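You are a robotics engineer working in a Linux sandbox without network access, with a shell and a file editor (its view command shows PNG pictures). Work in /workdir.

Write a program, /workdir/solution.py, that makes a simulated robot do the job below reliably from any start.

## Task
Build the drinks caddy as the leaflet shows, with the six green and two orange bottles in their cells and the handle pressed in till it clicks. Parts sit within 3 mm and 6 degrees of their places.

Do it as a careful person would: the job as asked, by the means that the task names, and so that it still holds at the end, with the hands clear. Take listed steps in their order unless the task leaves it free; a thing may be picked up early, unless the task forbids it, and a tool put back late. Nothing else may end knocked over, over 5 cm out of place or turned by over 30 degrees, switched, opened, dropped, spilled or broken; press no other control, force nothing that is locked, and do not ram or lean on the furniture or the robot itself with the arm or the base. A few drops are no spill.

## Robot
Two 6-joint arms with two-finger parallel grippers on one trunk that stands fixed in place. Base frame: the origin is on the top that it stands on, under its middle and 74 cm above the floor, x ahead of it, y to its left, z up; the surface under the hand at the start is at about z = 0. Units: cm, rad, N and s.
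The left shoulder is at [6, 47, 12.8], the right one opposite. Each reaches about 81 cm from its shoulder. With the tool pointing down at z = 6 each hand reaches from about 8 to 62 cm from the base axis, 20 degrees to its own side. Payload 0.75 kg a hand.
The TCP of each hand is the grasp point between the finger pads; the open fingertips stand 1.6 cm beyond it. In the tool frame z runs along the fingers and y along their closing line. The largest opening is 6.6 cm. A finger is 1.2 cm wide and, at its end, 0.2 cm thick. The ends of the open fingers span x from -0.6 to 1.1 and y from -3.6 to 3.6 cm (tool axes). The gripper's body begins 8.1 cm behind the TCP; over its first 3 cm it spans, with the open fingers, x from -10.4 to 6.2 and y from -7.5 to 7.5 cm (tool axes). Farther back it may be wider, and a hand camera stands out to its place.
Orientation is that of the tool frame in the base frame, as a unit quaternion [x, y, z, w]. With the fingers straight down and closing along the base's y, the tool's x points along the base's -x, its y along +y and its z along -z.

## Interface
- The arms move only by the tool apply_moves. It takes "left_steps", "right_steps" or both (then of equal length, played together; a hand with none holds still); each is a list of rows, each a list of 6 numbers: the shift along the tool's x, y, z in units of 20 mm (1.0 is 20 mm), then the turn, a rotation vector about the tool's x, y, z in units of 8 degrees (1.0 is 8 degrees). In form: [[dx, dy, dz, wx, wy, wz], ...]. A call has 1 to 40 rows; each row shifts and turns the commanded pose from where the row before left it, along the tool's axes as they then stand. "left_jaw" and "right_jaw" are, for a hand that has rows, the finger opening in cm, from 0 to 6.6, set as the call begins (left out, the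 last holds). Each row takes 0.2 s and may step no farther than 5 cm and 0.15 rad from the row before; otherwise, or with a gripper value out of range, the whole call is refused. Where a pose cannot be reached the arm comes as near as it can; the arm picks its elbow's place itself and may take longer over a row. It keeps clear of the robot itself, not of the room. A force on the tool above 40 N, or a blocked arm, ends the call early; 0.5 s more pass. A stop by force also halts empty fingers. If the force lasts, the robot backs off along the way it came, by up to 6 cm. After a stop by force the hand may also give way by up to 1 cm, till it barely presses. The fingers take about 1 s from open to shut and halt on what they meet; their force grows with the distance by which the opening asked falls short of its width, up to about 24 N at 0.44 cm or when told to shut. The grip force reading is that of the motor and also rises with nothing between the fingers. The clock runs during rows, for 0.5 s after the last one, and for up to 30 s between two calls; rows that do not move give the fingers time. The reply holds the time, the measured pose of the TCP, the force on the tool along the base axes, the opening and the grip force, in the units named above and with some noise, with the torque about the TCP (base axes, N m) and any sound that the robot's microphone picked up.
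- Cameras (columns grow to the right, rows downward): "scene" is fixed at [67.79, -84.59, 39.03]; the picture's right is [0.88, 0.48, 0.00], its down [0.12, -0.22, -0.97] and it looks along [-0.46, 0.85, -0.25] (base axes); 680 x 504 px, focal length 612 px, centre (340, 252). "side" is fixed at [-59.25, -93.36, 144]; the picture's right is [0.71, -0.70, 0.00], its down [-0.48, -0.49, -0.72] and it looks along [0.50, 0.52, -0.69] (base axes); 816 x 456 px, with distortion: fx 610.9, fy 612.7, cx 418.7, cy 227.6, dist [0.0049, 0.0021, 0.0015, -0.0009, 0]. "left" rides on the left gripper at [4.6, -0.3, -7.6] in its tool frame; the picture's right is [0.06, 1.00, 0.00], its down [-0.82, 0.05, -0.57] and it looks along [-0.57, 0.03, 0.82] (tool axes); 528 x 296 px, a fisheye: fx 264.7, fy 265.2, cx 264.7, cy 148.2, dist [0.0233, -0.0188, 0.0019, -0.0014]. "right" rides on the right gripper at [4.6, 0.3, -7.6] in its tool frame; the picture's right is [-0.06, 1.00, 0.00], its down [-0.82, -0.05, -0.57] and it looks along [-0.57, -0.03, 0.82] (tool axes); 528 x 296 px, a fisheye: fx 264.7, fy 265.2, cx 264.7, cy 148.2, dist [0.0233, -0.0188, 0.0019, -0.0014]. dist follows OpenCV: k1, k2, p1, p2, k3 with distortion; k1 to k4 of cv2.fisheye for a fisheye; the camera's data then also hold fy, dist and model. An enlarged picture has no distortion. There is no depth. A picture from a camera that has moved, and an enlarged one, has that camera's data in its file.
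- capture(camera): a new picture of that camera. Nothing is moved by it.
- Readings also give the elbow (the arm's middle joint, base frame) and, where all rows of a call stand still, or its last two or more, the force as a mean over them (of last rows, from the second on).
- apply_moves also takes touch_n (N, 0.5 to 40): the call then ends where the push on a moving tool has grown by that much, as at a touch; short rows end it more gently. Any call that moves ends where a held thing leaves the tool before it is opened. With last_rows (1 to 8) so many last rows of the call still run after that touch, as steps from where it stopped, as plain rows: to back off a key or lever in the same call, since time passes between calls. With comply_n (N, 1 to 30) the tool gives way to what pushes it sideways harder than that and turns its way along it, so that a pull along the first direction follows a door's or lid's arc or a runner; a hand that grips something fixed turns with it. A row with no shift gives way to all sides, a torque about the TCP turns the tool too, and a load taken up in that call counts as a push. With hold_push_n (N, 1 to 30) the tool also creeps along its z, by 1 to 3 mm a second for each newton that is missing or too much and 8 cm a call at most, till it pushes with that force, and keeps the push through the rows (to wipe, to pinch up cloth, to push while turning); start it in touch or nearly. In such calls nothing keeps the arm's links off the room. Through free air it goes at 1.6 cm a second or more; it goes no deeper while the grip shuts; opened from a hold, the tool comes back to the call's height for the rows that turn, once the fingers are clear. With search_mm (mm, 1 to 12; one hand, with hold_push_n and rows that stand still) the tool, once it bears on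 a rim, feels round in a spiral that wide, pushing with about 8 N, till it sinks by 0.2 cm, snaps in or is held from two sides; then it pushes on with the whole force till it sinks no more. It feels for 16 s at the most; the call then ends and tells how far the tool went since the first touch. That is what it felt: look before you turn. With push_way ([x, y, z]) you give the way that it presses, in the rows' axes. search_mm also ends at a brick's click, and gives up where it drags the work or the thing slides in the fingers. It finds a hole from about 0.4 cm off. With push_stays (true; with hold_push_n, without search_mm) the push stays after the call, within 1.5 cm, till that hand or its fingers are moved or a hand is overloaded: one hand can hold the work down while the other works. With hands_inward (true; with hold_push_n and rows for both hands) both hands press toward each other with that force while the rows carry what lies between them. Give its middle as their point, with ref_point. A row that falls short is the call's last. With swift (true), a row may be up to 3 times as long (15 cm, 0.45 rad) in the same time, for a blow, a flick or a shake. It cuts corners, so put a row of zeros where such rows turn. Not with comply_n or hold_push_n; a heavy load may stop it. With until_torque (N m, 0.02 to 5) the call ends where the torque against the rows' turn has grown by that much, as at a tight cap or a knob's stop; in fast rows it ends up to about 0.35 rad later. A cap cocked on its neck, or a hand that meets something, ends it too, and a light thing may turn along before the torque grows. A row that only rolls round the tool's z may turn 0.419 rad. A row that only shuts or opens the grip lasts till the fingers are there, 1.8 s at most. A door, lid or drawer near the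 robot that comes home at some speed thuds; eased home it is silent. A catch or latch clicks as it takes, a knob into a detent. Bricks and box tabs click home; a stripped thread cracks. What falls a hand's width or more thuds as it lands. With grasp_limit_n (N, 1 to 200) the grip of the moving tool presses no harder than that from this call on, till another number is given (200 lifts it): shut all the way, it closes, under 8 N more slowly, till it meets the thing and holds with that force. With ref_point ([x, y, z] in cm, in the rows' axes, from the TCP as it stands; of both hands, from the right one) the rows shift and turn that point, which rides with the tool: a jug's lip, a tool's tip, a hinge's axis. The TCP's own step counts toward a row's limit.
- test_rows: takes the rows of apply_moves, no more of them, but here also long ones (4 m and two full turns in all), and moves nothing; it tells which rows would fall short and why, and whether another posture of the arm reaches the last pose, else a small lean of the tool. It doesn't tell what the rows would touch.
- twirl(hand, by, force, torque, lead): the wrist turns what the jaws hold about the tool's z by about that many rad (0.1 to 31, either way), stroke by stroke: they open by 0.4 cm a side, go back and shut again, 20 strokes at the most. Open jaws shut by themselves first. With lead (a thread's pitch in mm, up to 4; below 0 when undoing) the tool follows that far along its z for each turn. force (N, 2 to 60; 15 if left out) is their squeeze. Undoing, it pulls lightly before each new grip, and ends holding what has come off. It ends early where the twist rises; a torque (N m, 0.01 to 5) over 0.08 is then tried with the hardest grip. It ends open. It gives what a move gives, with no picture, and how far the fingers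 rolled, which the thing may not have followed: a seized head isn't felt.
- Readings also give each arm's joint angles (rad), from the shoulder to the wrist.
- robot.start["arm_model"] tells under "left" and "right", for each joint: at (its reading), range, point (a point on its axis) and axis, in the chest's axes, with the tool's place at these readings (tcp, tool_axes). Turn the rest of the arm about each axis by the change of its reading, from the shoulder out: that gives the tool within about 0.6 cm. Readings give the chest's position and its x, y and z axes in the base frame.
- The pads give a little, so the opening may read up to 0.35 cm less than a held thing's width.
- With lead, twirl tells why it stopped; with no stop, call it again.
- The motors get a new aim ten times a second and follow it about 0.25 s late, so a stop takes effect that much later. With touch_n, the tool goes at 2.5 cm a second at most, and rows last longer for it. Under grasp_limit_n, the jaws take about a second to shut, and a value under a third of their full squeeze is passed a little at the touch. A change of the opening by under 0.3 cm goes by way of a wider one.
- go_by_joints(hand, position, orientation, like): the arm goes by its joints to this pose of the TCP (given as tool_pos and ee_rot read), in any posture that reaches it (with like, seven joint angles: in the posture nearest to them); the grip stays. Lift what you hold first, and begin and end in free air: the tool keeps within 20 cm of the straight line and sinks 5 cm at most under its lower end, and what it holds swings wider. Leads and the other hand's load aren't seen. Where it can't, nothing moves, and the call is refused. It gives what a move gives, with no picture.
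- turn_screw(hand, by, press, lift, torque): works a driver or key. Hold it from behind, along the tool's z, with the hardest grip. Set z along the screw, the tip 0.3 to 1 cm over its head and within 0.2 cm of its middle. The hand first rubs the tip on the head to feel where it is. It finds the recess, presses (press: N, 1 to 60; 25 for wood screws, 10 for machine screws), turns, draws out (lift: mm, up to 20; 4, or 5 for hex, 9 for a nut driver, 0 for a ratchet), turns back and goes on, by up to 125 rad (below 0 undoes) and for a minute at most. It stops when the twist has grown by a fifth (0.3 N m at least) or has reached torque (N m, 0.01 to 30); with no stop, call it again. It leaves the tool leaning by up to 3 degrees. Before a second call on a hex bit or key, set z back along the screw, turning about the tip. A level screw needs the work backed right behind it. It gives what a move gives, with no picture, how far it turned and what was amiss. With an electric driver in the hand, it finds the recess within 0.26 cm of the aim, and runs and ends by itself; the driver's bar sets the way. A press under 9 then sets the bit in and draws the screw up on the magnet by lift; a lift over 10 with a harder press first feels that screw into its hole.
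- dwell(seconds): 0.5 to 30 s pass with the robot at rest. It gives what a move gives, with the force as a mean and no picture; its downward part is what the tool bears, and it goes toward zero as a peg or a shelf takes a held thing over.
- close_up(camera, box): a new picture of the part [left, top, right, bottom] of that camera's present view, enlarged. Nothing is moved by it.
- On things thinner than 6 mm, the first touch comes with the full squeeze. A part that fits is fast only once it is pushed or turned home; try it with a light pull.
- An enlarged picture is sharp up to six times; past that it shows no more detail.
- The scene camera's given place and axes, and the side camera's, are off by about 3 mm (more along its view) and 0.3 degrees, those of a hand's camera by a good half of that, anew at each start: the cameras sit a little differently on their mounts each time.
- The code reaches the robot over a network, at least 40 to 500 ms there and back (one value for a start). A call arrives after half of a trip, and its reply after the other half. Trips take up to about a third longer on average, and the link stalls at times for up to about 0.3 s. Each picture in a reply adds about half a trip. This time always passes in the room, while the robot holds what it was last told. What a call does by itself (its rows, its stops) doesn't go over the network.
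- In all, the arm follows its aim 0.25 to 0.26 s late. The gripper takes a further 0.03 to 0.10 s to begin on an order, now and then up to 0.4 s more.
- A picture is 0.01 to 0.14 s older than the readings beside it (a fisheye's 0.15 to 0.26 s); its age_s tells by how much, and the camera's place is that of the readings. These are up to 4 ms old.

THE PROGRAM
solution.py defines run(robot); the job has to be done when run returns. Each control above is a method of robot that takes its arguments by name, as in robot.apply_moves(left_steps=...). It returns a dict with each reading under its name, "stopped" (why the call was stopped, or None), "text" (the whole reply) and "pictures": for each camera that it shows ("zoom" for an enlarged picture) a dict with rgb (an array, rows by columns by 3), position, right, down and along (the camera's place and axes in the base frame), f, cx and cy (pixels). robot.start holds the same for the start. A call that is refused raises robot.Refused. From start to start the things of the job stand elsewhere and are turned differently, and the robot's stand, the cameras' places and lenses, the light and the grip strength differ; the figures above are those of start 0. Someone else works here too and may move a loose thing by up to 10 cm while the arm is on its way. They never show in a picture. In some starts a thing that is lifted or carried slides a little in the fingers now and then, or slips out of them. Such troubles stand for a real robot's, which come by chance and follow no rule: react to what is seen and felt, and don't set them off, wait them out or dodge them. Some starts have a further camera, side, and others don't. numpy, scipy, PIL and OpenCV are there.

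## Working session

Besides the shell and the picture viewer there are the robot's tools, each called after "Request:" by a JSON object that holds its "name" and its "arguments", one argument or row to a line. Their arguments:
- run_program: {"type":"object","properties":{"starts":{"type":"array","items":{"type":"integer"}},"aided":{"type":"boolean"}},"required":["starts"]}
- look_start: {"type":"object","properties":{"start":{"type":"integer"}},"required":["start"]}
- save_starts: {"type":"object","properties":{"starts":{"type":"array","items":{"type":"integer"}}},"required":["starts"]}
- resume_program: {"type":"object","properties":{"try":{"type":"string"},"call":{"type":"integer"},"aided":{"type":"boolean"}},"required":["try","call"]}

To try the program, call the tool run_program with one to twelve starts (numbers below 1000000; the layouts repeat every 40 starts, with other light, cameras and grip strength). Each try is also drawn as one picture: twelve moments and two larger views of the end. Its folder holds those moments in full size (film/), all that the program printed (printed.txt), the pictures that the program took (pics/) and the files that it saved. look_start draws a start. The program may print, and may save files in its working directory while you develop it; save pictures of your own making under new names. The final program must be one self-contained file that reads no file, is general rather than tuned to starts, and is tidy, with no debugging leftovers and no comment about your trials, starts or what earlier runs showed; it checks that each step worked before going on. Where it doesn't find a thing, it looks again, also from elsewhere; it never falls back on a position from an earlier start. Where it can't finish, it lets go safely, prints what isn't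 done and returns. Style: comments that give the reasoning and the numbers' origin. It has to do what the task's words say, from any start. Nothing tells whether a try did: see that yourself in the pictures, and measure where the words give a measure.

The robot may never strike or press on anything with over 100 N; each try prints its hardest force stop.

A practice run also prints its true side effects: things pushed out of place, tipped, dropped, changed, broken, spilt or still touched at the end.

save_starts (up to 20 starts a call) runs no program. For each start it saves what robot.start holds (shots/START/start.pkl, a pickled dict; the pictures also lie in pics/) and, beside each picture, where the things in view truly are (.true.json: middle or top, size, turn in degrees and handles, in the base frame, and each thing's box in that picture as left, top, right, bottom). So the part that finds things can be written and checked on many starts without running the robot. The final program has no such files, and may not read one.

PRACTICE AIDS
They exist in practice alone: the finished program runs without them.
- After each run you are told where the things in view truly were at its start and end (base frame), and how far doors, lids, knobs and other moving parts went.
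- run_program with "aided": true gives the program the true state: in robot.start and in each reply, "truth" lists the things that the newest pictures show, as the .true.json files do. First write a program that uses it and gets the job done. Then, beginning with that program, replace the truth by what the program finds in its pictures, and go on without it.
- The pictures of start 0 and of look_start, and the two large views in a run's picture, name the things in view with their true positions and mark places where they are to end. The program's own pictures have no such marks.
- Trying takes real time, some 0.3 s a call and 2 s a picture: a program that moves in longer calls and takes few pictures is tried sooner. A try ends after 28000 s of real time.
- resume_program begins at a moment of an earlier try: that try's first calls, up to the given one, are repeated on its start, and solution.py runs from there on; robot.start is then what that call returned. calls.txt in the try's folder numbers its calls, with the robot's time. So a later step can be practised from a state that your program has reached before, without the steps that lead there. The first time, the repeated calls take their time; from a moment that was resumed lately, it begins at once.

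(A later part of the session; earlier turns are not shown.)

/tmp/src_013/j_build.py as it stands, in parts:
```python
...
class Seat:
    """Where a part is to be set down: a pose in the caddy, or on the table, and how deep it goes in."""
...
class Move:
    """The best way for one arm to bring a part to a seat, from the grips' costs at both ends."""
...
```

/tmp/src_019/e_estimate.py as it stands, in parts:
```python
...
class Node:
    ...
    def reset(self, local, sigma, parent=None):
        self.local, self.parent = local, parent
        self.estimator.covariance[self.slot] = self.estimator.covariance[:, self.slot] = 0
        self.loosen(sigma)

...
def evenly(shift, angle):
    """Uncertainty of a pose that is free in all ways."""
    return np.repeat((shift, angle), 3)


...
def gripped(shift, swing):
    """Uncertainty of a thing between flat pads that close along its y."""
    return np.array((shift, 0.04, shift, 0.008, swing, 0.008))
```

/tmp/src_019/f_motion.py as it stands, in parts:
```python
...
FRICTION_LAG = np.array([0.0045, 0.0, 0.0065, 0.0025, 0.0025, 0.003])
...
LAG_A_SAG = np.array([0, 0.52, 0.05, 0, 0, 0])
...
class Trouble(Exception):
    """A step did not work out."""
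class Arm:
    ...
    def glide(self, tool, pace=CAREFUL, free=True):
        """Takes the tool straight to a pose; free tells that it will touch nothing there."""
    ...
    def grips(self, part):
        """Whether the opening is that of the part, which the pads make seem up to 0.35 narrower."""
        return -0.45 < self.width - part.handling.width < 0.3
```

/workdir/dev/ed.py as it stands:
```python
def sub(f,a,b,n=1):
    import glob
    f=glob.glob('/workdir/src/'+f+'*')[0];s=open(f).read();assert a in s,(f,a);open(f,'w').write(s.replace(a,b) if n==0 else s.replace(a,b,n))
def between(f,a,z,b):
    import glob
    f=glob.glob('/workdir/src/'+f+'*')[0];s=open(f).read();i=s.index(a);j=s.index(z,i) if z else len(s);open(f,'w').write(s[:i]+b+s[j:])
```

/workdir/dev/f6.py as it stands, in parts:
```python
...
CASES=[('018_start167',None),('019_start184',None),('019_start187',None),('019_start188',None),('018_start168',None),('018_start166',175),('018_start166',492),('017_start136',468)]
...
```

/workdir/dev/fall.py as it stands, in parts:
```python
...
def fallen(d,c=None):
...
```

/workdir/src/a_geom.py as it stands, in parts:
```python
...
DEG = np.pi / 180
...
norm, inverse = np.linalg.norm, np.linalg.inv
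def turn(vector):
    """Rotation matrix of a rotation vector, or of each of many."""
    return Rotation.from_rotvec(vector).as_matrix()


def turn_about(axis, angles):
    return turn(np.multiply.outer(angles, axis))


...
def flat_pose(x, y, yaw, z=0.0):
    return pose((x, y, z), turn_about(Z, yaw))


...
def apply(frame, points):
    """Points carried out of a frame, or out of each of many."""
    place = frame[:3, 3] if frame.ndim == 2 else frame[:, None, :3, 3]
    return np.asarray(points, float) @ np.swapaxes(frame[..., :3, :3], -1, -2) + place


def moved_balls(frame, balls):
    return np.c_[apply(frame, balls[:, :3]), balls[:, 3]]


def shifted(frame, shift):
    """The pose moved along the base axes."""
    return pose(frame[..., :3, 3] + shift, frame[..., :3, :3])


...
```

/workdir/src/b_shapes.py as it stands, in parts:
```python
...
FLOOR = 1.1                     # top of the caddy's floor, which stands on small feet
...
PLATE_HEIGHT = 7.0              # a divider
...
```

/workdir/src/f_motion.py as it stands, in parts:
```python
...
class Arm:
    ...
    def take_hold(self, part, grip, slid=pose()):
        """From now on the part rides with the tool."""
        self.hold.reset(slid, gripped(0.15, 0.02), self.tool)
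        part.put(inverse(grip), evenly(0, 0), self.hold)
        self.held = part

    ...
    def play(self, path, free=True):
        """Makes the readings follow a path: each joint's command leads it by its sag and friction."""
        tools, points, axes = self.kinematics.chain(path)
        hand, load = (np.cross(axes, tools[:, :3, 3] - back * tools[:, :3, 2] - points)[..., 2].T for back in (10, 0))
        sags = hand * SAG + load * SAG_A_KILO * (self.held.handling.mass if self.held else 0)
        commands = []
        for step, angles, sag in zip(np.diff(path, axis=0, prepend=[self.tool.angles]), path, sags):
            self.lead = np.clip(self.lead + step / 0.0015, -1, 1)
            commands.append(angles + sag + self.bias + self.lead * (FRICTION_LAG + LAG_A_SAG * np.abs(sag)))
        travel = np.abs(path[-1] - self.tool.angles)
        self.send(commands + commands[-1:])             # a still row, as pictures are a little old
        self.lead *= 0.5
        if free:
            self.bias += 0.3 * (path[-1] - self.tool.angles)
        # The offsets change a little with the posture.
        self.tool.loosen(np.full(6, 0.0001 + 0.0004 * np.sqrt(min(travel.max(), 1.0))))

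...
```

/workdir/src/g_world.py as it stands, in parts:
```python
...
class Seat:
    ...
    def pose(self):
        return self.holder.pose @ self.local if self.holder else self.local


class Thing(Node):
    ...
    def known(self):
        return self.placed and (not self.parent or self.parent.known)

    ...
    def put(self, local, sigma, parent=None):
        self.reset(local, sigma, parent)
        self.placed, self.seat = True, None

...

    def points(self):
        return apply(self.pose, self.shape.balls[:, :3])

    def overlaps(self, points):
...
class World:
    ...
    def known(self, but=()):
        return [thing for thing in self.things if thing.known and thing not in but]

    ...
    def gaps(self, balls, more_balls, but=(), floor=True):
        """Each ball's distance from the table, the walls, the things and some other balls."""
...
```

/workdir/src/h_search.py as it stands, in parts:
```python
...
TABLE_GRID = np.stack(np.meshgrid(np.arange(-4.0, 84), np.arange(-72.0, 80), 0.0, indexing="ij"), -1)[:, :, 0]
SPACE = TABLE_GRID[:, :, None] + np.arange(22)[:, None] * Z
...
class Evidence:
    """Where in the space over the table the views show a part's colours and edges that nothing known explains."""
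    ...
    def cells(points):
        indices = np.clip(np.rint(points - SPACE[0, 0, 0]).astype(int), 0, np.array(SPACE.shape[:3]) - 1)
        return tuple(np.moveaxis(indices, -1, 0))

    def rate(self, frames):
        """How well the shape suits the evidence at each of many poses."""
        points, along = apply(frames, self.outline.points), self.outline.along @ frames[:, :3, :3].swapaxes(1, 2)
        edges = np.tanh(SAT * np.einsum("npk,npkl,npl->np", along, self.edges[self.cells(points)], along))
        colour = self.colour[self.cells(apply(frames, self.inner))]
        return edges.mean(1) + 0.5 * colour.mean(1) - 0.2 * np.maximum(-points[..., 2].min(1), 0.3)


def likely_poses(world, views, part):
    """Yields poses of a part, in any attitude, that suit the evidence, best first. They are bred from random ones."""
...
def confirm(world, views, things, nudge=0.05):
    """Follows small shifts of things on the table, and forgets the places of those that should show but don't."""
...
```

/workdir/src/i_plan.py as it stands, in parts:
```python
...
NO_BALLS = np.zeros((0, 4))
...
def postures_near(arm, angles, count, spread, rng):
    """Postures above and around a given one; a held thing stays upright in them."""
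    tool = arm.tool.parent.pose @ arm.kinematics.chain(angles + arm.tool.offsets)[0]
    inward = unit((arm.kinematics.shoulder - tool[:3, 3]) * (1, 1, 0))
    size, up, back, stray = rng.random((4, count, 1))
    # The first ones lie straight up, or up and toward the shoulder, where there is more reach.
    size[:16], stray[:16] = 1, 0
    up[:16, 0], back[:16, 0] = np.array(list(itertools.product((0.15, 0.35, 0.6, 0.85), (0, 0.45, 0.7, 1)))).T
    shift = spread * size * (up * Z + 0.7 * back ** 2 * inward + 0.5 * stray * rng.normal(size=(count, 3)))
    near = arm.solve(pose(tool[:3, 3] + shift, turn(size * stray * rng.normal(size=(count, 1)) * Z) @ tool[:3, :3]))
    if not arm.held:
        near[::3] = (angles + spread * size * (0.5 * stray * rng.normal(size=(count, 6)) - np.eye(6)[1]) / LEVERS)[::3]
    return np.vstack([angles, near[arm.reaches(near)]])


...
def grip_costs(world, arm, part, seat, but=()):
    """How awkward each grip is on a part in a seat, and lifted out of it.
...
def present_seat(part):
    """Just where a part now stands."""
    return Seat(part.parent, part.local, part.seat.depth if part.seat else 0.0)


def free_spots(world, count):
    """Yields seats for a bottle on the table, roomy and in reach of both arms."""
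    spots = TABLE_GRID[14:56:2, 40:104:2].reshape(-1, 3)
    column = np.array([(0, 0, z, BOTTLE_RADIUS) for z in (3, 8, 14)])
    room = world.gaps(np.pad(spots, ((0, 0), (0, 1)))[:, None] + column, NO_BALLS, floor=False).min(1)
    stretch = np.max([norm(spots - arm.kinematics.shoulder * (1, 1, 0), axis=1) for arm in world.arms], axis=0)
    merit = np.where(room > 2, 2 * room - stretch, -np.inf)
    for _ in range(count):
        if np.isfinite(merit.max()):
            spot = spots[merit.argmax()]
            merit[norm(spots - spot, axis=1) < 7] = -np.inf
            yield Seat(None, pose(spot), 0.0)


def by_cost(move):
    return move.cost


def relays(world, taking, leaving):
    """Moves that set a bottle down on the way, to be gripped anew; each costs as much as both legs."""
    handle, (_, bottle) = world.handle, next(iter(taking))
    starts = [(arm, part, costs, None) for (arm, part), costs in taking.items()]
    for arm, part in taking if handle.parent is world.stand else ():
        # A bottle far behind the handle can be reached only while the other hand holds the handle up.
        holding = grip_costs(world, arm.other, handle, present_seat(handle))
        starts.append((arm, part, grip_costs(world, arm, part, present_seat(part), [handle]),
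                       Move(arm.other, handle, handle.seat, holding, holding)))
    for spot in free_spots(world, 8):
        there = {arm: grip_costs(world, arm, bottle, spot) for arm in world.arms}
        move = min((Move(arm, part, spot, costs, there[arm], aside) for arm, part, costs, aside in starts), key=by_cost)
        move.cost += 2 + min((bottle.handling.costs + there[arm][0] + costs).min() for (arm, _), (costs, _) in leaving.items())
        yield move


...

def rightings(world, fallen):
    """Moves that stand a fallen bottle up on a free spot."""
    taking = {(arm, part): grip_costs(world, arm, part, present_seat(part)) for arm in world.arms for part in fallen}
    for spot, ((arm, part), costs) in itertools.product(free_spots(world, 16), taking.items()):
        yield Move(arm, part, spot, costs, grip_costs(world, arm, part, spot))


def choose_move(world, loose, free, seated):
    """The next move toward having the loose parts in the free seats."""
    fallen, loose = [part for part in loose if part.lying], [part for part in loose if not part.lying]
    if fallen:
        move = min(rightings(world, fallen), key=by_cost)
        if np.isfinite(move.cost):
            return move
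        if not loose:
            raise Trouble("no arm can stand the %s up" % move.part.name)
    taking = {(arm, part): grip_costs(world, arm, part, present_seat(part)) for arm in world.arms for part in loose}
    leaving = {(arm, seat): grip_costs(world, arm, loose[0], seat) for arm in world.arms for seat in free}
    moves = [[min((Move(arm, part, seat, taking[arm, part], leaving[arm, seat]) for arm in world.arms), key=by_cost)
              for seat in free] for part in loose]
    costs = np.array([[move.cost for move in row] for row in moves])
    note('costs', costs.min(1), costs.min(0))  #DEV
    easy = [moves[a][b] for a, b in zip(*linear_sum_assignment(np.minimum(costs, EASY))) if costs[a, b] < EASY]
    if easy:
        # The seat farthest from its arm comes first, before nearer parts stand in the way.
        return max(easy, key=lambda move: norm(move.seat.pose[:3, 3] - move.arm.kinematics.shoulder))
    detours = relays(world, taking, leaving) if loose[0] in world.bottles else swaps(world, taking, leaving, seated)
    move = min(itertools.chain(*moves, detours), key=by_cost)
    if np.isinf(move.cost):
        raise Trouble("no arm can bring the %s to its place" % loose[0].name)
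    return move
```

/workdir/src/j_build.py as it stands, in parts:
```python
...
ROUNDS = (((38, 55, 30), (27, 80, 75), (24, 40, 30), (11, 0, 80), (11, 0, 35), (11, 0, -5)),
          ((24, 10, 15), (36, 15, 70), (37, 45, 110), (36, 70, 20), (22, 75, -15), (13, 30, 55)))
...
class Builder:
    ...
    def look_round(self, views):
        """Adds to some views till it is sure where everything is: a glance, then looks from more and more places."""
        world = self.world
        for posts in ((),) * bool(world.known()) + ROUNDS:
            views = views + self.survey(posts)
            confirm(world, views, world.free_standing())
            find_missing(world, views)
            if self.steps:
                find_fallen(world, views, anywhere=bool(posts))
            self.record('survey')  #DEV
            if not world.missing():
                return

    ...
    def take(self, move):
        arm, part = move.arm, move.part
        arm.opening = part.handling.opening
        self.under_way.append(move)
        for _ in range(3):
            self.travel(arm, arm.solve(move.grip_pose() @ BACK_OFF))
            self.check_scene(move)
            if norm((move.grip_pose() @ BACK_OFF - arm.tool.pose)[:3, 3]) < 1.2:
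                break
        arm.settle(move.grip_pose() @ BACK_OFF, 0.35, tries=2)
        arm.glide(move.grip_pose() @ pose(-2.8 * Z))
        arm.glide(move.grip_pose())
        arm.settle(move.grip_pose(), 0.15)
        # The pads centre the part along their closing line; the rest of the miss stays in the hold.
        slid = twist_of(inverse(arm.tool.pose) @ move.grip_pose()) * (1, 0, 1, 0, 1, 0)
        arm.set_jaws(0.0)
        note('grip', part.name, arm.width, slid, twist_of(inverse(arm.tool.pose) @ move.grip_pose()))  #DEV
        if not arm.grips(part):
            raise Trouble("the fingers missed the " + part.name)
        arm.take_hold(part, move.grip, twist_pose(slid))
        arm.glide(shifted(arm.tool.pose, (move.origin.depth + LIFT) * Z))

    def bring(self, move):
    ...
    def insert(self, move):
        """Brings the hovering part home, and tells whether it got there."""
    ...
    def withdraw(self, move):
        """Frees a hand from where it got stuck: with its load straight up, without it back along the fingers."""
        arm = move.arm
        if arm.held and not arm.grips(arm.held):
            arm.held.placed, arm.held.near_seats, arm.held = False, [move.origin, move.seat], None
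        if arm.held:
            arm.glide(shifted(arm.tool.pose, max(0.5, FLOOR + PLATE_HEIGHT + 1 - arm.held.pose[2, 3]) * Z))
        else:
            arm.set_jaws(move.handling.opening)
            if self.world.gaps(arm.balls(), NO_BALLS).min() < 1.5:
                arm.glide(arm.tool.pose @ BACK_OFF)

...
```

```bash
cd /workdir && cat src/d_arm.py; cat dev/f6.py dev/fall.py dev/t1.py dev/mkinject.py dev/plansim.py dev/common.py; ls dev; ls runs
```

```text
# --------------------------------------------------------------------------
# The arms' kinematics and bulk
# --------------------------------------------------------------------------

class Kinematics:
    """A waist, a shoulder, an elbow and a ball wrist (roll, pitch, roll), taken from the arm model.

    Places count from the shoulder. Angles are those of the readings without the
    unused third one, with the left arm's mirrored joints counted like the right's.
    """

    USED = [0, 1, 3, 4, 5, 6]

    def __init__(self, model, chest):
        points = np.array(model["point"])[self.USED] + chest
        self.shoulder = points[1]
        self.upper, self.fore = norm(points[2] - points[1]), norm(points[4] - points[2])
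        self.hand = norm(np.array(model["tcp"]) + chest - points[4])
        mirror = np.sign(model["axis"][0][2])
        self.signs = np.array([mirror, 1, 1, mirror, 1, mirror])
        at = self.angles(model["at"])
        upper = turn(-at[0] * Z) @ (points[2] - points[1])
        self.crook = np.arctan2(upper[0], upper[2]) - at[1]     # the elbow sits ahead of the upper arm
        self.limits = np.array(model["range"])[self.USED]
        # The robot won't quite straighten its elbow, and the rolls of a straight wrist would spin.
        self.limits[2, 0], self.limits[4, 0] = self.crook + 0.2, 0.2

    def angles(self, reading):
        return np.array(reading)[self.USED] * self.signs

    def slack(self, angles):
        """How far the nearest joint limit is; below 0, the angles are out of reach."""
        # The wrist has to stay ahead of the waist's axis, or the waist would flip round.
        ahead = self.upper * np.sin(angles[..., 1] + self.crook) + self.fore * np.sin(angles[..., 1] + angles[..., 2])
        return np.minimum(np.minimum(angles - self.limits[:, 0], self.limits[:, 1] - angles).min(-1), (ahead - 5) / 15)

    def solve(self, tool):
        """Joint angles for a tool pose, or for each of many."""
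        wrist = tool[..., :3, 3] - self.hand * tool[..., :3, 2]
        span = norm(wrist, axis=-1)
        waist, line = np.arctan2(wrist[..., 1], wrist[..., 0]), np.arccos(wrist[..., 2] / span)
        gap = self.upper ** 2 - self.fore ** 2
        upper = line - np.arccos(np.clip((span ** 2 + gap) / (2 * self.upper * span), -1, 1))
        fore = line + np.arccos(np.clip((span ** 2 - gap) / (2 * self.fore * span), -1, 1))
        bend = turn_about(Y, -fore) @ turn_about(Z, -waist) @ tool[..., :3, :3]
        return np.stack([waist, upper - self.crook, fore - upper + self.crook,
                         np.arctan2(bend[..., 1, 2], bend[..., 0, 2]), np.arccos(np.clip(bend[..., 2, 2], -1, 1)),
                         np.arctan2(bend[..., 2, 1], -bend[..., 2, 0])], axis=-1)

    def chain(self, angles):
        """The tool's pose, a point on each joint's axis, and the axes."""
        lengths = (0, self.upper, self.fore, 0, self.hand, 0)
        angles = angles + np.array([0, self.crook, -self.crook, 0, 0, 0])
        frame, place, points, axes = np.eye(3), np.zeros_like(angles[..., :3]), [], []
        for angle, axis, length in zip(angles.T, (Z, Y, Y, Z, Y, Z), lengths):
            frame = frame @ turn_about(axis, angle)
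            points.append(place)
            axes.append(frame @ axis)
            place = place + length * frame[..., 2]
        return pose(place, frame), np.array(points), np.array(axes)

    def jacobian(self, angles):
        """The tool's twist, in its own axes, for each joint's turn."""
        tool, points, axes = self.chain(angles)
        return np.c_[np.cross(axes, tool[:3, 3] - points) @ tool[:3, :3], axes @ tool[:3, :3]].T


# The gripper as balls (x, y, z, radius) in the tool frame, measured in pictures.
FINGER_BALLS = np.array([           # y counts from the finger's inner face
    (-0.1, 0.15, 1.3, 0.35), (0.5, 0.15, 1.3, 0.35), (-0.4, 0.35, 0.5, 0.5), (0.55, 0.4, 0.5, 0.55),
    (-0.6, 0.65, -0.6, 0.75), (0.65, 0.7, -0.6, 0.8), (-0.9, 1.0, -2.0, 1.1), (0.7, 1.15, -2.0, 1.1),
    (-1.2, 1.4, -3.7, 1.4), (0.95, 1.6, -3.7, 1.4), (-1.5, 1.6, -5.6, 1.7), (1.2, 1.9, -5.4, 1.7)])
TIP_CORNERS = ((-0.35, 0, 1.6), (0.85, 0, 1.6))
HAND_BALLS = np.array(
    [(-0.5, y, -8.9, 2.3) for y in (-6, -3, 0, 3, 6)]                           # the fingers' rail
    + [(5.05, 0, -8.6, 1.7), (3.0, 0, -10.0, 1.8), (-1.7, 0, -12.0, 3.8),       # camera, its bracket, motor
       (-7.2, 0, -12.6, 2.9), (-10.0, 0, -12.0, 3.0),                           # second camera
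       (0, 0, -16.3, 4.0), (0, 0, -20.0, 4.2)])                                 # wrist
LINK_RADII = [3.8] * 6 + [4.6] + [3.2] * 4 + [4.0]      # forearm to elbow, upper arm to its corner


def hand_balls(opening):
    finger = FINGER_BALLS + (0, opening / 2, 0, 0)
    return np.vstack([finger, finger * (1, -1, 1, 1), HAND_BALLS])
"""f6.py [-v] [case numbers]: find_fallen on recorded drops"""
from fall import *
common.SAT=float(os.environ.get('SAT',3))
CASES=[('018_start167',None),('019_start184',None),('019_start187',None),('019_start188',None),('018_start168',None),('018_start166',175),('018_start166',492),('017_start136',468)]
if __name__=='__main__':
  for d,c in [CASES[int(a)] for a in sys.argv[1:] if a!='-v'] or CASES:
    w,R,m,t=fallen('runs/'+d,c);V=sum(R[:1 if '166' in d else 2],[]);confirm(w,V,[x for x in (w.caddy,w.rack) if x.known])
    N=[];common.note=lambda *a:N.append(a);t0=time.time();find_fallen(w,V,True)
    print(d,m.name,t and (t['centre'],t['yaw'],t['tilt']),len(V),'->',m.placed,m.lying,apply(m.pose,m.shape.middle),'%.0f %.0f'%(yaw_of(m.pose)/DEG,np.arccos(m.pose[2,2])/DEG),'%.0fs'%(time.time()-t0))
    print('    ',' '.join('%d'%(100*a[3]) for a in N if a[0]=='  fit'))
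"""fall.py: helpers; world as at the look round after a drop, with its views (grouped by round)"""
from det import *
def fallen(d,c=None):
    common.note=lambda *a:None
    if c is None: c=[int(l[1:l.index(']')]) for l in open(d+'/notes.txt') if 'INJECT drop' in l or 'STOP' in l and 'left the tool' in l][-1]
    c0=c;f='/tmp/fall_%s_%d.pkl'%(d.split('/')[-1],c)
    w,V,T=load(d);L=load_run(d)
    if os.path.exists(f):
        cov,st=pickle.load(open(f,'rb'));w.estimator.covariance=cov
        for n,(l,o) in zip(w.estimator.nodes,st):
            n.local=l
            if o is not None: n.offsets=o
    else:
        find_missing(w,V);pickle.dump((w.estimator.covariance,[(n.local,getattr(n,'offsets',None)) for n in w.estimator.nodes]),open(f,'wb'))
    ST=[k for k in pickle.load(open(d+'/kept.pkl','rb')) if k[1]=='state' and k[0]>c and k[2]=='survey'][:3]
    for t,(n,kn,P) in zip(w.things,ST[0][3]):
        par=t.parent;kn=kn and P[2,2]>.7
        if par and not kn: t.near_seats=[t.seat]
        if t is not w.caddy and w.caddy.overlaps(P[None,:3,3]+Z): par=w.caddy
        t.put(inverse(par.pose)@P if par else P,evenly(.1,.003) if par else standing(.3,.01),par);t.placed=kn
    R=[];tr=[]
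    for st in ST:
        V=[]
        for n,a,r in L[c:st[0]+1]:
            if n in('apply_moves','go_by_joints'):
                for arm in w.arms: arm.read(r)
            elif r['pictures']:
                p=list(r['pictures'].values())[0];V.append(View(with_rgb(p),w.cameras[a['camera']],[arm.tool.angles for arm in w.arms]));V[-1].file=p['file']
                tr+=r.get('truth',[])
        c=st[0]+1;R.append(V)
    m=w.missing()[0];r=L[c0][2];s='left' if 'left_steps' in L[c0][1] else 'right';m.put(pose(r[s+'_tool_pos']),evenly(0,0));m.placed=False
    tr=[t for t in tr if m.name.replace('green','lime soda').replace('orange','orange soda') in t['name'] and 'holder' not in t['name'] and all(norm(apply(o.pose,o.shape.middle)-t['centre'])>1.2 for o in w.known())]
    return w,R,m,tr[-1] if tr else None
if __name__=='__main__':
  rows=[]
  for d in sys.argv[1:]:
    w,R,m,t=fallen(d);print(d,m.name,t,[len(V) for V in R]);cr=[]
    for v in sum(R,[]):
        with w.as_in(v):
            p=apply(inverse(v.camera.pose),np.array([t['centre']]));px=v.lens.project(p)[0];hid=w.hidden(v.camera.pose[:3,3],np.array([t['centre']]),w.robot_balls())[0]
        if v.lens.shows(px,25) and not hid and 'zoom' not in v.file:
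            r=int(16*v.lens.focus[0]/norm(p));cr.append((r,cv2.resize(cv2.getRectSubPix(cv2.imread(v.file),(2*r,2*r),tuple(px)),(240,240),interpolation=cv2.INTER_CUBIC)))
    cr=[c for r,c in sorted(cr,key=lambda c:-c[0])][:6];rows.append(np.hstack(cr+[0*cr[0]]*(6-len(cr))))
  cv2.imwrite('/workdir/view/m.png',np.vstack(rows))
from f6 import *
for d,c in [CASES[int(a)] for a in sys.argv[1:]]:
    w,R,m,t=fallen('runs/'+d,c);V=sum(R[:2],[]);confirm(w,V,[x for x in (w.caddy,w.rack) if x.known])
    ev=Evidence(w,V,m.shape);sp=SPACE.reshape(-1,3)[np.argsort(-ev.colour,None)[:5000]]
    print(d,t['centre'],t['tilt'],'seed floor',np.sort(ev.colour,None)[-5000],'near truth',(norm(sp-t['centre'],axis=1)<4).sum(),'n outline',len(ev.outline))
    print(collections.Counter(map(tuple,(sp[:,:2]//15*15).astype(int).tolist())).most_common(8))
    for F in list(itertools.islice(likely_poses(w,V,m.shape),8))[::2]: print('   ',apply(F,m.shape.middle),'%.0f'%(np.arccos(F[2,2])/DEG),ev.rate(F[None]),ev.colour[ev.cells(apply(F,ev.inner))].mean())
    T=np.array([pose(t['centre'],turn((t['yaw']+a)*DEG*Z)@turn(t['tilt']*DEG*X))@pose(-m.shape.middle) for a in (0,180)]);print('  true',ev.rate(T),ev.colour[ev.cells(apply(T,ev.inner))].mean(1))
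"""mkinject.py MODE 'LAYOUT:ev,ev ...' -> /tmp/inject.py (aided runs only).
ev = KIND+N+WHAT: kind l/s/g/o/h, its Nth grip, what in lift|hover|cFRACTION|self|caddy|other
MODE: full | only (just one part of the first event's kind) | data (as only; stop after the look round)"""
import sys
from lay import truth
C=[[t['centre'][:2] for t in truth(n) if t['name']=='drinks caddy'][0] for n in range(40)]
plan={int(a.split(':')[0]):a.split(':')[1].split(',') for a in sys.argv[2].split()}
open('/tmp/inject.py','w').write('_POS=%r\n_PLAN=%r\n_MODE=%r\n'%(C,plan,sys.argv[1])+'''
_count=collections.Counter();_what=[None];_rng=np.random.default_rng(1)
def _events(s):
    c=[t['centre'][:2] for t in s.world.robot.start['truth'] if t['name']=='drinks caddy'][0]
    return _PLAN.get(int(norm(np.array(_POS)-c,axis=1).argmin()),[])
def _drop(arm,path=()):
    held=arm.held;arm.held=None;_what[0]=None;arm.opening=min(6.6,held.handling.width+0.5);note('INJECT drop',held.name,held.pose[:3,3])
    if len(path): _play(arm,path,False)
    arm.set_jaws(arm.opening);arm.held=held;_count['drop']+=1
    raise Trouble('dropped on purpose')
_take,_play,_descend,_steps,_look=Builder.take,Arm.play,Builder.descend,Builder.plan_steps,Builder.look_round
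def _take2(s,move):
    k=move.part.name[0];_count[k]+=1
    what=next((e[2:] for e in _events(s) if e[:2]==k+str(_count[k])),None);_what[0]=None
    if what in('self','caddy','other'):
        t={'self':move.part.parent or move.part,'caddy':s.world.caddy,'other':s.world.oranges[0]}[what]
        own=[t]+s.world.contents(t)
        for _ in range(200):
            d=_rng.uniform(2,10)*unit(np.r_[_rng.normal(size=2),0]);P=shifted(t.local,d)
            if s.world.gaps(moved_balls(P,t.shape.balls),NO_BALLS,own,floor=False).min()>1: break
        t.local=P;note('INJECT shift',t.name,d)
    _take(s,move);_what[0]=what
    if what=='lift': _drop(move.arm)
def _play2(s,path,free=True):
    if s.held and _what[0] and _what[0][0]=='c' and _what[0]!='caddy':
        k=max(1,int(len(path)*float(_what[0][1:])));_play(s,path[:k],False);_drop(s,path[k:k+5])
    _play(s,path,free)
def _descend2(s,move):
    if _what[0]=='hover': _drop(move.arm)
    _descend(s,move)
def _steps2(s):
    S=_steps(s)
    return S if _MODE=='full' else [(p[-1:],q[:1]) for p,q in S if p[0].name[0]==_events(s)[0][0]]
def _look2(s,*a):
    _look(s,*a)
    if _MODE=='data' and _count['drop']: s.setbacks=99;raise Trouble('end of data')
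Builder.take,Arm.play,Builder.descend,Builder.plan_steps,Builder.look_round=_take2,_play2,_descend2,_steps2,_look2
if _MODE!='full': Builder.undone=lambda s:[p.name for P,Q in s.steps for p in P if not(p.seat in Q and sits_well(p))]
''')
"""Runs the planning on an ideal robot with true places (no vision, no physics)."""
from common import *
from lay import truth
import common
class Refused(Exception): pass
class Ideal:
    Refused=Refused
    def __init__(s,n):
        s.start=pickle.load(open(f'shots/{n}/start.pkl','rb'));s.rows=0
def put_truth(w,T,s=0.1):
    g=lambda n:sorted([t for t in T if n in t['name']],key=lambda t:t['centre'][0])
    for n,things in(('drinks',[w.caddy]),('divider holder',[w.rack]),('caddy handle',[w.stand]),('lime',w.greens),('orange',w.oranges)):
        for t,th in zip(g(n),things): th.put(flat_pose(*t['centre'][:2],t['yaw']*DEG),standing(s,.01))
    if not w.rack.placed:
        c=np.mean([t['centre'][:2] for t in g('long')+g('short')],0);w.rack.put(flat_pose(*c,g('long')[0]['yaw']*DEG),standing(s,.01))
    if norm(w.long.pose[:2,3]-g('long')[0]['centre'][:2])>3: w.rack.local=w.rack.local@flat_pose(0,0,np.pi)
def put_leaflet(w):
    P=np.vstack([x.points() for x in [w.long,w.rack]]);S=w.stand.points()
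    y=max(38,P[:,1].max()-12);w.leaflet.put(flat_pose(max(66,P[:,0].max()+12,S[S[:,1]>y-23][:,0].max(initial=0)+11),y,0),standing(0,0))
def send(self,commands):
    self.robot.rows+=len(commands)+3;self.command=commands[-1]
def play(self,path,free=True):
    T=self.kinematics.chain(np.vstack([self.tool.angles,path]))[0];st=np.array([twist_of(x) for x in inverse(T[:-1])@T[1:]])
    assert norm(st[:,:3],axis=1).max()<4.3 and norm(st[:,3:],axis=1).max()<.125
    if B.true and not B.me.world.known(): B.low=min(B.low,B.true.gaps(self.balls(path),self.other.balls()[0]).min())
    self.send(list(path));self.tool.read(path[-1]);self.width=self.opening or self.width;self.clicked=True
def jaws(self,o): self.opening=o;self.width=o or B.me.under_way[-1].part.handling.width;self.robot.rows+=9
def anchor(self): self.anchored=True
def patch():
    Arm.send=send;Arm.play=play;Arm.set_jaws=jaws;Arm.anchor=anchor;Arm.guarded=lambda *a:False
    common.refine=common.track=lambda *a,**k:1.;common.confirm=lambda *a,**k:None
    def fm(w,v):
        if not w.known(): put_truth(w,B.me.T);put_leaflet(w)
    common.find_missing=fm;World.shoot=lambda *a,**k:None
class B(Builder):
    true=None
    def survey(s,posts):
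        for arm,post in itertools.product(s.world.arms,posts):
            if not arm.held: s.raise_to(arm,post)
        return []
    def take(s,m):
        s.out.append('%s%s%d:%.0f'%(m.part.name[0] if m.seat.holder else '>',m.arm.side[0].upper(),round(np.degrees(np.arcsin(m.grip[0,2]))),m.cost));super().take(m)
if __name__=='__main__':
  patch()
  for n in map(int,[a for a in sys.argv[1:] if a!='-v']):
    N=[];common.note=print if '-v' in sys.argv else lambda *a:N.append(a)
    r=Ideal(n);b=B.me=B(r);b.T=truth(n);b.out=[];t=time.time();B.true=World(r);put_truth(B.true,b.T);put_leaflet(B.true);B.low=9
    b.build()
    print(n,b.undone() or 'ok',' '.join(b.out),'| %ds cpu %ds'%(r.rows*.2,time.time()-t),'surv %.1f gap %.1f'%(B.low,min([a[-1] for a in N if a[0]=='  route']+[9])),'look %.2f'%min([a[-1] for a in N if a[0]=='  lookouts']+[9]),flush=True)
import sys,os,glob,json,pickle,time
sys.path.insert(0,'/workdir/dev')
for _f in sorted(glob.glob('/workdir/src/*.py')): exec(compile(open(_f).read(),_f,'exec'))
def note(*a): pass
def keep(*a): pass
from mont import mont
np.set_printoptions(precision=2,suppress=True,linewidth=170)
def load_run(d):
    L=pickle.load(open(d+'/log.pkl','rb'));fs=sorted(glob.glob(d+'/pics/*.png'),key=lambda f:int(os.path.basename(f).split('_')[0]))
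    for c,p in L[0][2]['pictures'].items(): p['file']=f'{d}/pics/000_{c}.png'
    fs=[f for f in fs if not os.path.basename(f).startswith('000_')];k=0
    for n,a,r in L[1:]:
        for c,p in r['pictures'].items():
            if k<len(fs):
                assert fs[k].endswith(c+'.png'),(fs[k],c);p['file']=fs[k]
            k+=1
    return L
def with_rgb(p):
    p=dict(p);p['rgb']=np.ascontiguousarray(cv2.imread(p['file'])[...,::-1]);return p
def cam_pose(p):
    U,_,V=np.linalg.svd(np.c_[p['right'],p['down'],p['along']]);return pose(p['position'],U@V)
nothing=lambda P:np.zeros(len(P),bool)
def draw(im,lens,shape,placed,hidden=nothing,col=(255,0,255),k=1):
    t=Trace(lens,shape,placed,hidden,4.0)
    for p in t.pixels: cv2.circle(im,tuple(np.rint(((p+.5)*k-.5)*16).astype(int)),8,col,-1,cv2.LINE_AA,4)
base0.py
bfit.py
bottleprof.py
build.py
bundle.py
bview.py
cal1.py
cal2.py
cal3.py
cal4.py
cal_006_start0.pkl
cal_006_start10.pkl
cal_006_start9.pkl
colstat.py
common.py
det.py
dims.py
dims2.py
ed.py
events.py
f6.py
fall.py
fr.py
ground.py
holds.py
jfit.py
jl.py
jreg.py
jump.py
lay.py
log.py
mkinject.py
mont.py
moved.py
mstat.py
ov.py
pics.py
plan_view.py
plansim.py
ps.sh
reach.py
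refind.py
replay.py
rp.sh
slips.py
states.py
surv.py
t1.py
t2.py
t3.py
t4.py
t5.py
x_probe.py
x_survey.py
002_start1
005_start0
006_start0
006_start10
006_start9
010_start42
010_start44
010_start46
010_start52
010_start54
010_start57
010_start63
010_start71
012_start0
012_start1
012_start6
013_start0
013_start1
013_start6
014_start6
015_start6
016_start102
016_start105
016_start111
016_start118
016_start82
016_start83
016_start84
016_start86
016_start88
016_start91
016_start94
016_start98
017_start125
017_start127
017_start129
017_start130
017_start132
017_start133
017_start135
017_start136
017_start137
017_start144
017_start145
017_start146
018_start160
018_start161
018_start163
018_start165
018_start166
018_start167
018_start168
018_start169
018_start170
018_start171
018_start176
018_start177
019_start180
019_start181
019_start182
019_start183
019_start184
019_start186
019_start187
019_start188
019_start189
019_start190
019_start191
```

```bash
cd /workdir && sed -i 's/np.tanh(SAT \* /np.tanh(4 * /' src/h_search.py && cat dev/ed.py && cat > dev/t1.py <<'EOF'
from f6 import *
for d,c in [CASES[int(a)] for a in sys.argv[1:]]:
    w,R,m,t=fallen('runs/'+d,c);V=sum(R[:2],[]);confirm(w,V,[x for x in (w.caddy,w.rack) if x.known])
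    ev=Evidence(w,V,m);sp=SPACE[ev.colour >= ev.colour.max() - 0.6]
    print(d,t,m.pose[:3,3],'max',ev.colour.max(),len(sp),'near truth',(norm(sp-t['centre'],axis=1)<15).sum(),'n outline',len(ev.outline),[len(v) for v in R])
    print(collections.Counter(map(tuple,(sp[:,:2]//15*15).astype(int).tolist())).most_common(8))
    for F in list(itertools.islice(likely_poses(w,V,m),12))[::2]: print('   ',apply(F,m.shape.middle),'%.0f'%(np.arccos(F[2,2])/DEG),ev.rate(F[None]),ev.colour[ev.cells(apply(F,ev.inner))].mean())
    T=np.array([pose(t['centre'],turn((t['yaw']+a)*DEG*Z)@turn(t['tilt']*DEG*X))@pose(-m.shape.middle) for a in (0,180)]);print('  true',ev.rate(T),ev.colour[ev.cells(apply(T,ev.inner))].mean(1))
    print(ev.colour[ev.cells(apply(T,ev.inner))])
EOF
OMP_NUM_THREADS=1 python3 dev/t1.py 4; python3 dev/fall.py runs/018_start168
```

```text
def sub(f,a,b,n=1):
    import glob
    f=glob.glob('/workdir/src/'+f+'*')[0];s=open(f).read();assert a in s,(f,a);open(f,'w').write(s.replace(a,b) if n==0 else s.replace(a,b,n))
def between(f,a,z,b):
    import glob
    f=glob.glob('/workdir/src/'+f+'*')[0];s=open(f).read();i=s.index(a);j=s.index(z,i) if z else len(s);open(f,'w').write(s[:i]+b+s[j:])
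018_start168 {'name': 'caddy handle', 'centre': [42.5, 50.9, 1.6], 'size': [28.7, 2.0, 20.7], 'yaw': -9.0, 'tilt': 94, 'foot_top_z': [0.0, 3.3]} [32.12 16.22 29.62] max 0.7606271 27444 near truth 833 n outline 70 [12, 14, 14]
[((45, -75), 2044), ((30, -75), 1999), ((60, -75), 1797), ((45, -60), 1276), ((15, -75), 1270), ((30, -60), 1237), ((60, -60), 1199), ((15, -60), 932)]
    [-15.2   35.55   8.6 ] 142 [0.43] 0.41843235
    [-17.94  35.28   8.51] 139 [0.4] 0.44020873
    [-19.89  42.68   6.61] 73 [0.35] 0.46607676
    [ 43.67 -63.65   1.25] 90 [0.34] 0.42846498
    [ 51.73 -63.5    1.24] 91 [0.32] 0.4507527
    [-14.81  32.96  10.05] 133 [0.36] 0.39574674
  true [0.16 0.57] [-0.02  0.1 ]
[[-0.41 -0.52 -0.53  0.3   0.58 -0.3  -0.35 -0.64 -0.02 -0.29 -0.57  0.39  0.52 -0.08 -0.03  0.37  0.52  0.17  0.13  0.06 -0.25 -0.14  0.64 -0.21  0.13]
 [ 0.38 -0.42  0.14 -0.32 -0.55  0.44  0.09  0.18  0.07  0.26  0.51  0.23  0.13  0.12  0.16 -0.2  -0.12 -0.32  0.34 -0.21  0.06  0.67  0.13  0.05  0.64]]
runs/018_start168 handle {'name': 'caddy handle', 'centre': [42.5, 50.9, 1.6], 'size': [28.7, 2.0, 20.7], 'yaw': -9.0, 'tilt': 94, 'foot_top_z': [0.0, 3.3]} [12, 14, 14]
```

View /workdir/view/m.png

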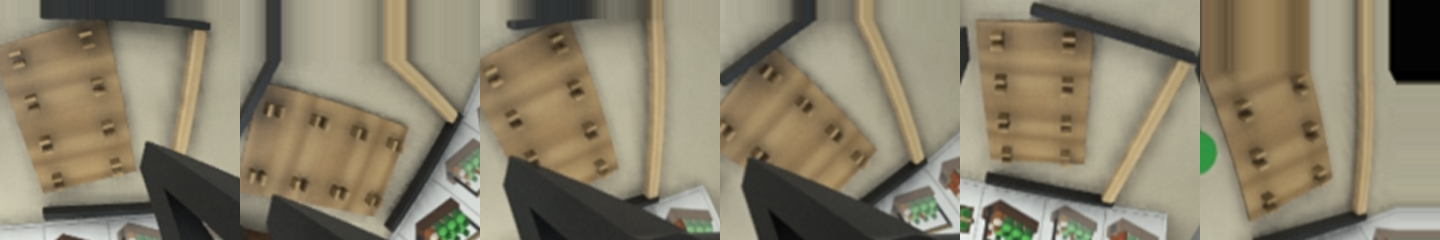

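```bash
cd /workdir && cat > /tmp/e.py <<'EOF'
import sys;sys.path.insert(0,'dev')
from ed import *
between('h',"    frames = (pose(rng.choice(spots, count)","    scores = np.concatenate",'''    attitudes = Rotation.from_quat(rng.normal(size=(count, 4))).as_matrix()
    attitudes[::2] = turn_about(Z, rng.uniform(0, 2 * np.pi, count // 2)) @ turn(90 * DEG * X)      # flat, as is likeliest
    frames = pose(rng.choice(spots, count), attitudes) @ pose(-rng.choice(evidence.inner, count))
''')
EOF
python3 /tmp/e.py; OMP_NUM_THREADS=1 python3 dev/f6.py 4 0 1 2 3
```

```text
018_start168 handle ([42.5, 50.9, 1.6], -9.0, 94) 26 -> True True [43.18 50.94  1.5 ] 171 94 22s
     3 6 37 24 6 7 6 4 8 10 6 1 9 1 12 1 3 1 5 0 23 21
018_start167 short divider ([28.6, 45.1, 2.7], -127.0, 101) 26 -> True True [28.68 45.24  2.75] 53 102 18s
     13 17 69 56 32 30 54 33 71 57 32 28 24 20 52 33 31 27 35 22 70 58
019_start184 short divider ([35.5, 19.2, 3.5], -142.0, 0) 25 -> True False [35.26 19.33  3.57] 39 0 17s
     18 24 72 61 70 60 72 62 72 56 31 32 63 59 31 30 28 28 35 36 62 73
019_start187 long divider ([47.5, 37.1, 2.6], -85.0, 65) 25 -> True True [47.71 37.07  2.66] 95 65 21s
     8 22 54 44 55 44 54 42 33 30 34 34 54 41 34 33 55 44 37 29 28 26
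019_start188 long divider ([28.3, 16.8, 0.8], -13.0, 83) 26 -> True True [28.31 16.86  0.81] 167 82 18s
     5 20 59 46 59 47 58 47 59 47 58 43 45 46 21 19 57 47 20 17 38 26
```

```bash
cd /workdir && grep -n -E "MOVE|TROUBLE|INJECT|route|grip" runs/018_start166/notes.txt | awk -F'[][]' '$2>170 && $2<290 || $2>480 && $2<600' | cut -c1-170 | head -70
```

```text
264:[172] grip green bottle 2.90 [ 0.13  0.   -0.02 -0.    0.01  0.  ] [ 0.14  0.01 -0.03 -0.01  0.01  0.  ]
265:[173]   route right 3 93.81 36.84 [2.01 2.95] 2.01
267:[175] INJECT drop green bottle [ 48.99 -12.61  22.58]
268:[175] TROUBLE dropped on purpose
269:[182]   route right 1 58.10 58.10 [5. 5.] 5.00
270:[183]   route left 2 172.58 93.39 [4.33 5.  ] 4.33
308:[189] MOVE green bottle right 4.53 [ 13.01 -29.21] [34.84 11.84] [ 0.    0.   14.37] [ 0.77  0.   -0.64] False
310:[191]   route right 3 181.12 94.86 [2.19 2.96] 2.19
312:[191]   route left 2 101.12 93.57 [5.   3.29] 3.29
313:[192]   route right 1 38.66 38.30 [5.   3.91] 3.91
328:[199] grip green bottle 2.90 [ 0.07  0.   -0.02 -0.   -0.    0.  ] [ 0.04  0.02 -0.06  0.    0.    0.01]
329:[200]   route right 3 183.65 94.75 [2.14 2.96] 2.14
354:[222] MOVE green bottle left 3.16 [38.21 -7.85] [41.77 24.38] [ 0.   0.  14.5] [ 0.5   0.   -0.87] False
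355:[222]   route left 3 125.23 49.98 [0.8  2.96] 0.80
357:[222]   route right 2 77.65 65.96 [4. 5.] 3.89
358:[223]   route left 2 84.82 77.28 [3.05 4.34] 3.05
373:[230] grip green bottle 2.97 [ 0.11 -0.    0.05 -0.    0.01 -0.  ] [ 0.24 -0.02 -0.01  0.    0.   -0.01]
374:[231]   route left 3 118.37 45.22 [0.71 5.  ] 0.71
381:[236]   route left 1 14.99 10.47 [5.   2.96] 2.96
405:[256] MOVE green bottle right 15.38 [ 49.18 -11.86] [24. 10.] [0.  0.  6.5] [ 0.98  0.   -0.17] False
406:[256] MOVE green bottle right 23.38 [ 49.18 -11.86] [24. 10.] [0.  0.  6.5] [ 0.98  0.   -0.17] False
407:[256] MOVE green bottle right 31.38 [ 49.18 -11.86] [24. 10.] [0.  0.  6.5] [ 0.98  0.   -0.17] False
408:[256] MOVE green bottle right 39.38 [ 49.18 -11.86] [24. 10.] [0.  0.  6.5] [ 0.98  0.   -0.17] False
409:[256] MOVE green bottle right 47.38 [ 49.18 -11.86] [24. 10.] [0.  0.  6.5] [ 0.98  0.   -0.17] False
410:[256] MOVE green bottle right 55.38 [ 49.18 -11.86] [24. 10.] [0.  0.  6.5] [ 0.98  0.   -0.17] False
412:[256]   route left 1 32.56 32.46 [4.35 4.39] 3.54
413:[257]   route right 2 71.36 43.52 [5.   2.57] 2.57
433:[265] grip green bottle 5.15 [ 0.03  0.    0.02 -0.    0.   -0.  ] [-0.01 -0.07 -0.05  0.   -0.    0.  ]
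434:[266] TROUBLE there is no free way for the right arm
435:[267]   route left 1 56.27 56.13 [4.44 5.  ] 4.44
451:[272]   route left 1 59.60 59.60 [5. 5.] 5.00
452:[273]   route right 2 928.98 76.01 [1.71 2.8 ] 1.71
469:[289] MOVE green bottle left 0.61 [24.08 10.01] [41.38 18.02] [ 0.    0.   14.55] [ 0.34  0.   -0.94] False
470:[289]   route left 3 133.64 31.55 [2.21 0.96] 0.96
472:[289]   route right 3 130.44 73.10 [2.13 5.  ] 2.13
746:[481] MOVE orange bottle right 3.42 [ 15.68 -20.66] [40.97  5.12] [ 0.    0.   14.43] [ 0.64  0.   -0.77] False
747:[481]   route right 3 136.46 75.45 [2.2  1.17] 1.17
749:[481]   route left 2 60.15 51.73 [3.73 3.43] 3.43
750:[482]   route right 1 16.65 16.61 [5.   4.24] 3.59
763:[489] grip orange bottle 2.94 [ 0.07 -0.   -0.    0.   -0.   -0.  ] [ 0.1  -0.1  -0.1   0.01  0.    0.01]
764:[490]   route right 3 130.16 84.42 [1.99 2.33] 1.99
766:[492] INJECT drop orange bottle [ 15.43 -19.26  11.64]
767:[492] TROUBLE dropped on purpose
768:[499]   route right 2 72.73 56.37 [5. 5.] 5.00
769:[500]   route left 2 170.19 94.59 [3.4 5. ] 3.40
798:[506] MOVE orange bottle left 4.03 [ 16.08 -17.25] [10. 22.] [0.  0.  6.5] [-0.77  0.   -0.64] False
799:[506]   route left 2 859.80 56.24 [2.21 2.8 ] 2.21
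801:[506]   route right 1 33.35 33.35 [5. 5.] 5.00
802:[507]   route left 2 99.18 80.45 [5.   1.98] 1.98
816:[515] grip orange bottle 5.28 [ 0.05  0.    0.08  0.   -0.   -0.  ] [ 0.19  0.02  0.04  0.    0.   -0.  ]
817:[516]   route left 2 863.63 56.23 [2.25 2.8 ] 2.25
834:[534] MOVE orange bottle right 2.51 [ 33.75 -21.36] [34.53  5.41] [ 0.   0.  14.5] [ 0.5   0.   -0.87] False
835:[534]   route right 3 119.64 59.06 [2.18 1.12] 1.12
837:[534]   route left 3 126.20 58.15 [1.94 3.21] 1.94
838:[536]   route right 1 32.07 32.07 [5.   4.35] 4.35
851:[543] grip orange bottle 2.94 [ 0.05 -0.   -0.09 -0.   -0.    0.  ] [ 0.02 -0.03 -0.14  0.    0.   -0.01]
852:[544]   route right 3 117.86 64.15 [2.01 1.59] 1.59
859:[549]   route right 2 35.90 4.17 [1.65 1.12] 1.12
886:[571] MOVE orange bottle left 2.39 [10.02 22.09] [40.95  5.15] [ 0.    0.   14.55] [ 0.34  0.   -0.94] False
887:[571]   route left 3 306.86 70.29 [2.21 0.92] 0.85
889:[571]   route right 1 41.86 41.86 [4.02 5.  ] 3.62
890:[572]   route left 1 75.77 74.56 [3.29 4.48] 3.29
901:[579] grip orange bottle 2.97 [ 0.02  0.    0.04 -0.   -0.    0.  ] [ 0.03  0.04 -0.02  0.   -0.   -0.  ]
902:[580]   route left 3 149.54 79.56 [2.08 2.08] 1.43
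909:[585]   route left 2 113.43 11.70 [1.9  0.91] 0.91
```

```bash
cd /workdir && cat > /tmp/e.py <<'EOF'
import sys;sys.path.insert(0,'dev')
from ed import *
sub('g','''    def points(self):
        return apply(self.pose, self.shape.balls[:, :3])
''','''    def lose(self, near_seats):
        """Its last pose is kept only as a hint for the search."""
        self.put(self.pose, evenly(0, 0))
        self.placed, self.near_seats = False, near_seats

    def points(self):
        return apply(self.pose, self.shape.balls[:, :3])
''')
sub('j','''            arm.held.placed, arm.held.near_seats, arm.held = False, [move.origin, move.seat], None
        if arm.held:
            arm.glide(shifted(arm.tool.pose, max(0.5, FLOOR + PLATE_HEIGHT + 1 - arm.held.pose[2, 3]) * Z))
''','''            arm.held.lose([move.origin, move.seat])
            arm.held = None
        if arm.held:
            arm.glide(shifted(arm.tool.pose, max(0.5, FLOOR + PLATE_HEIGHT + 1 - arm.held.points()[:, 2].min()) * Z))
''')
sub('j','''        if not arm.grips(part):
            raise Trouble("the fingers missed the " + part.name)
''','''        if not arm.grips(part):
            arm.release(part)
            part.lose([move.origin])
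            raise Trouble("the fingers missed the " + part.name)
''')
sub('j','''        for posts in ((),) * bool(world.known()) + ROUNDS:
''','''        glance = self.setbacks % 3 > 0                  # not at the start, nor while things keep going wrong
        for posts in ((),) * glance + ROUNDS:
''')
sub('f','''        self.hold.reset(slid, gripped(0.15, 0.02), self.tool)
''','''        self.hold.reset(slid, evenly(0.15, 0.04) if part.lying else gripped(0.15, 0.02), self.tool)
''')
sub('f','''            commands.append(angles + sag + self.bias + self.lead * (FRICTION_LAG + LAG_A_SAG * np.abs(sag)))
''','''            command = angles + sag + self.bias + self.lead * (FRICTION_LAG + LAG_A_SAG * np.abs(sag))
            commands.append(np.clip(command, *(self.kinematics.limits + (0.005, -0.005)).T))
''')
sub('i','''    if not arm.held:
        near[::3]''','''    if not arm.held or arm.held.lying:
        near[::3]''')
sub('i','''        if arm.held:
            tilt =''','''        if arm.held and not arm.held.lying:
            tilt =''')
sub('i','''Postures above and around a given one; a held thing stays upright in them.''','''Postures above and around a given one; an upright load stays upright in them.''')
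between('i','def free_spots','def by_cost','''def free_spots(world, part, count):
    """Yields seats for a part on the table, roomy and in reach of both arms."""
    spots, yaws = TABLE_GRID[14:56:2, 40:104:2].reshape(-1, 3), np.arange(0, part.shape.period - 0.01, 30 * DEG)
    balls = np.array([moved_balls(flat_pose(0, 0, yaw), part.shape.balls) for yaw in yaws])
    room = world.gaps(np.pad(spots, ((0, 0), (0, 1)))[:, None] + balls[:, None], NO_BALLS, floor=False).min(2)
    stretch = np.max([norm(spots - arm.kinematics.shoulder * (1, 1, 0), axis=1) for arm in world.arms], axis=0)
    merit = np.where(room > 2, 2 * room - stretch, -np.inf)
    for _ in range(count):
        if np.isfinite(merit.max()):
            turning, spot = np.unravel_index(merit.argmax(), merit.shape)
            merit[turning, norm(spots - spots[spot], axis=1) < 7] = -np.inf
            yield Seat(None, flat_pose(*spots[spot, :2], yaws[turning]), 0.0)


''')
sub('i','free_spots(world, 8)','free_spots(world, bottle, 8)')
between('i','def rightings','def choose_move','''def rightings(world, part, free):
    """Moves that stand a fallen part up; the handle is too tall to be left standing on the table."""
    taking = {arm: grip_costs(world, arm, part, present_seat(part)) for arm in world.arms}
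    seats = [part.home] * bool(part.home) + (free if part is world.handle else list(free_spots(world, part, 48)))
    for seat, arm in itertools.product(seats, world.arms):
        if np.isfinite(taking[arm][0].min()):
            yield Move(arm, part, seat, taking[arm], grip_costs(world, arm, part, seat))


''')
between('i','    if fallen:\n','    taking = {(arm, part): grip_costs(world, arm, part, present_seat(part)) for arm in world.arms for part in loose}','''    moves = [move for part in fallen for move in rightings(world, part, free) if np.isfinite(move.cost)]
    if moves:
        return min(moves, key=by_cost)
    if not loose:
        raise Trouble("no arm can stand the %s up" % fallen[0].name)
''')
EOF
python3 /tmp/e.py; grep -n "set_jaws\|BACK_OFF" src/j_build.py
```

```text
164:            self.travel(arm, arm.solve(move.grip_pose() @ BACK_OFF))
166:            if norm((move.grip_pose() @ BACK_OFF - arm.tool.pose)[:3, 3]) < 1.2:
168:        arm.settle(move.grip_pose() @ BACK_OFF, 0.35, tries=2)
174:        arm.set_jaws(0.0)
267:        arm.set_jaws(part.handling.opening)
273:        arm.glide(arm.tool.pose @ BACK_OFF)
288:            arm.set_jaws(move.handling.opening)
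290:                arm.glide(arm.tool.pose @ BACK_OFF)
327:        arm.set_jaws(arm.held.handling.opening)
330:        arm.glide(arm.tool.pose @ BACK_OFF)
365:            arm.set_jaws(move.handling.opening)
```

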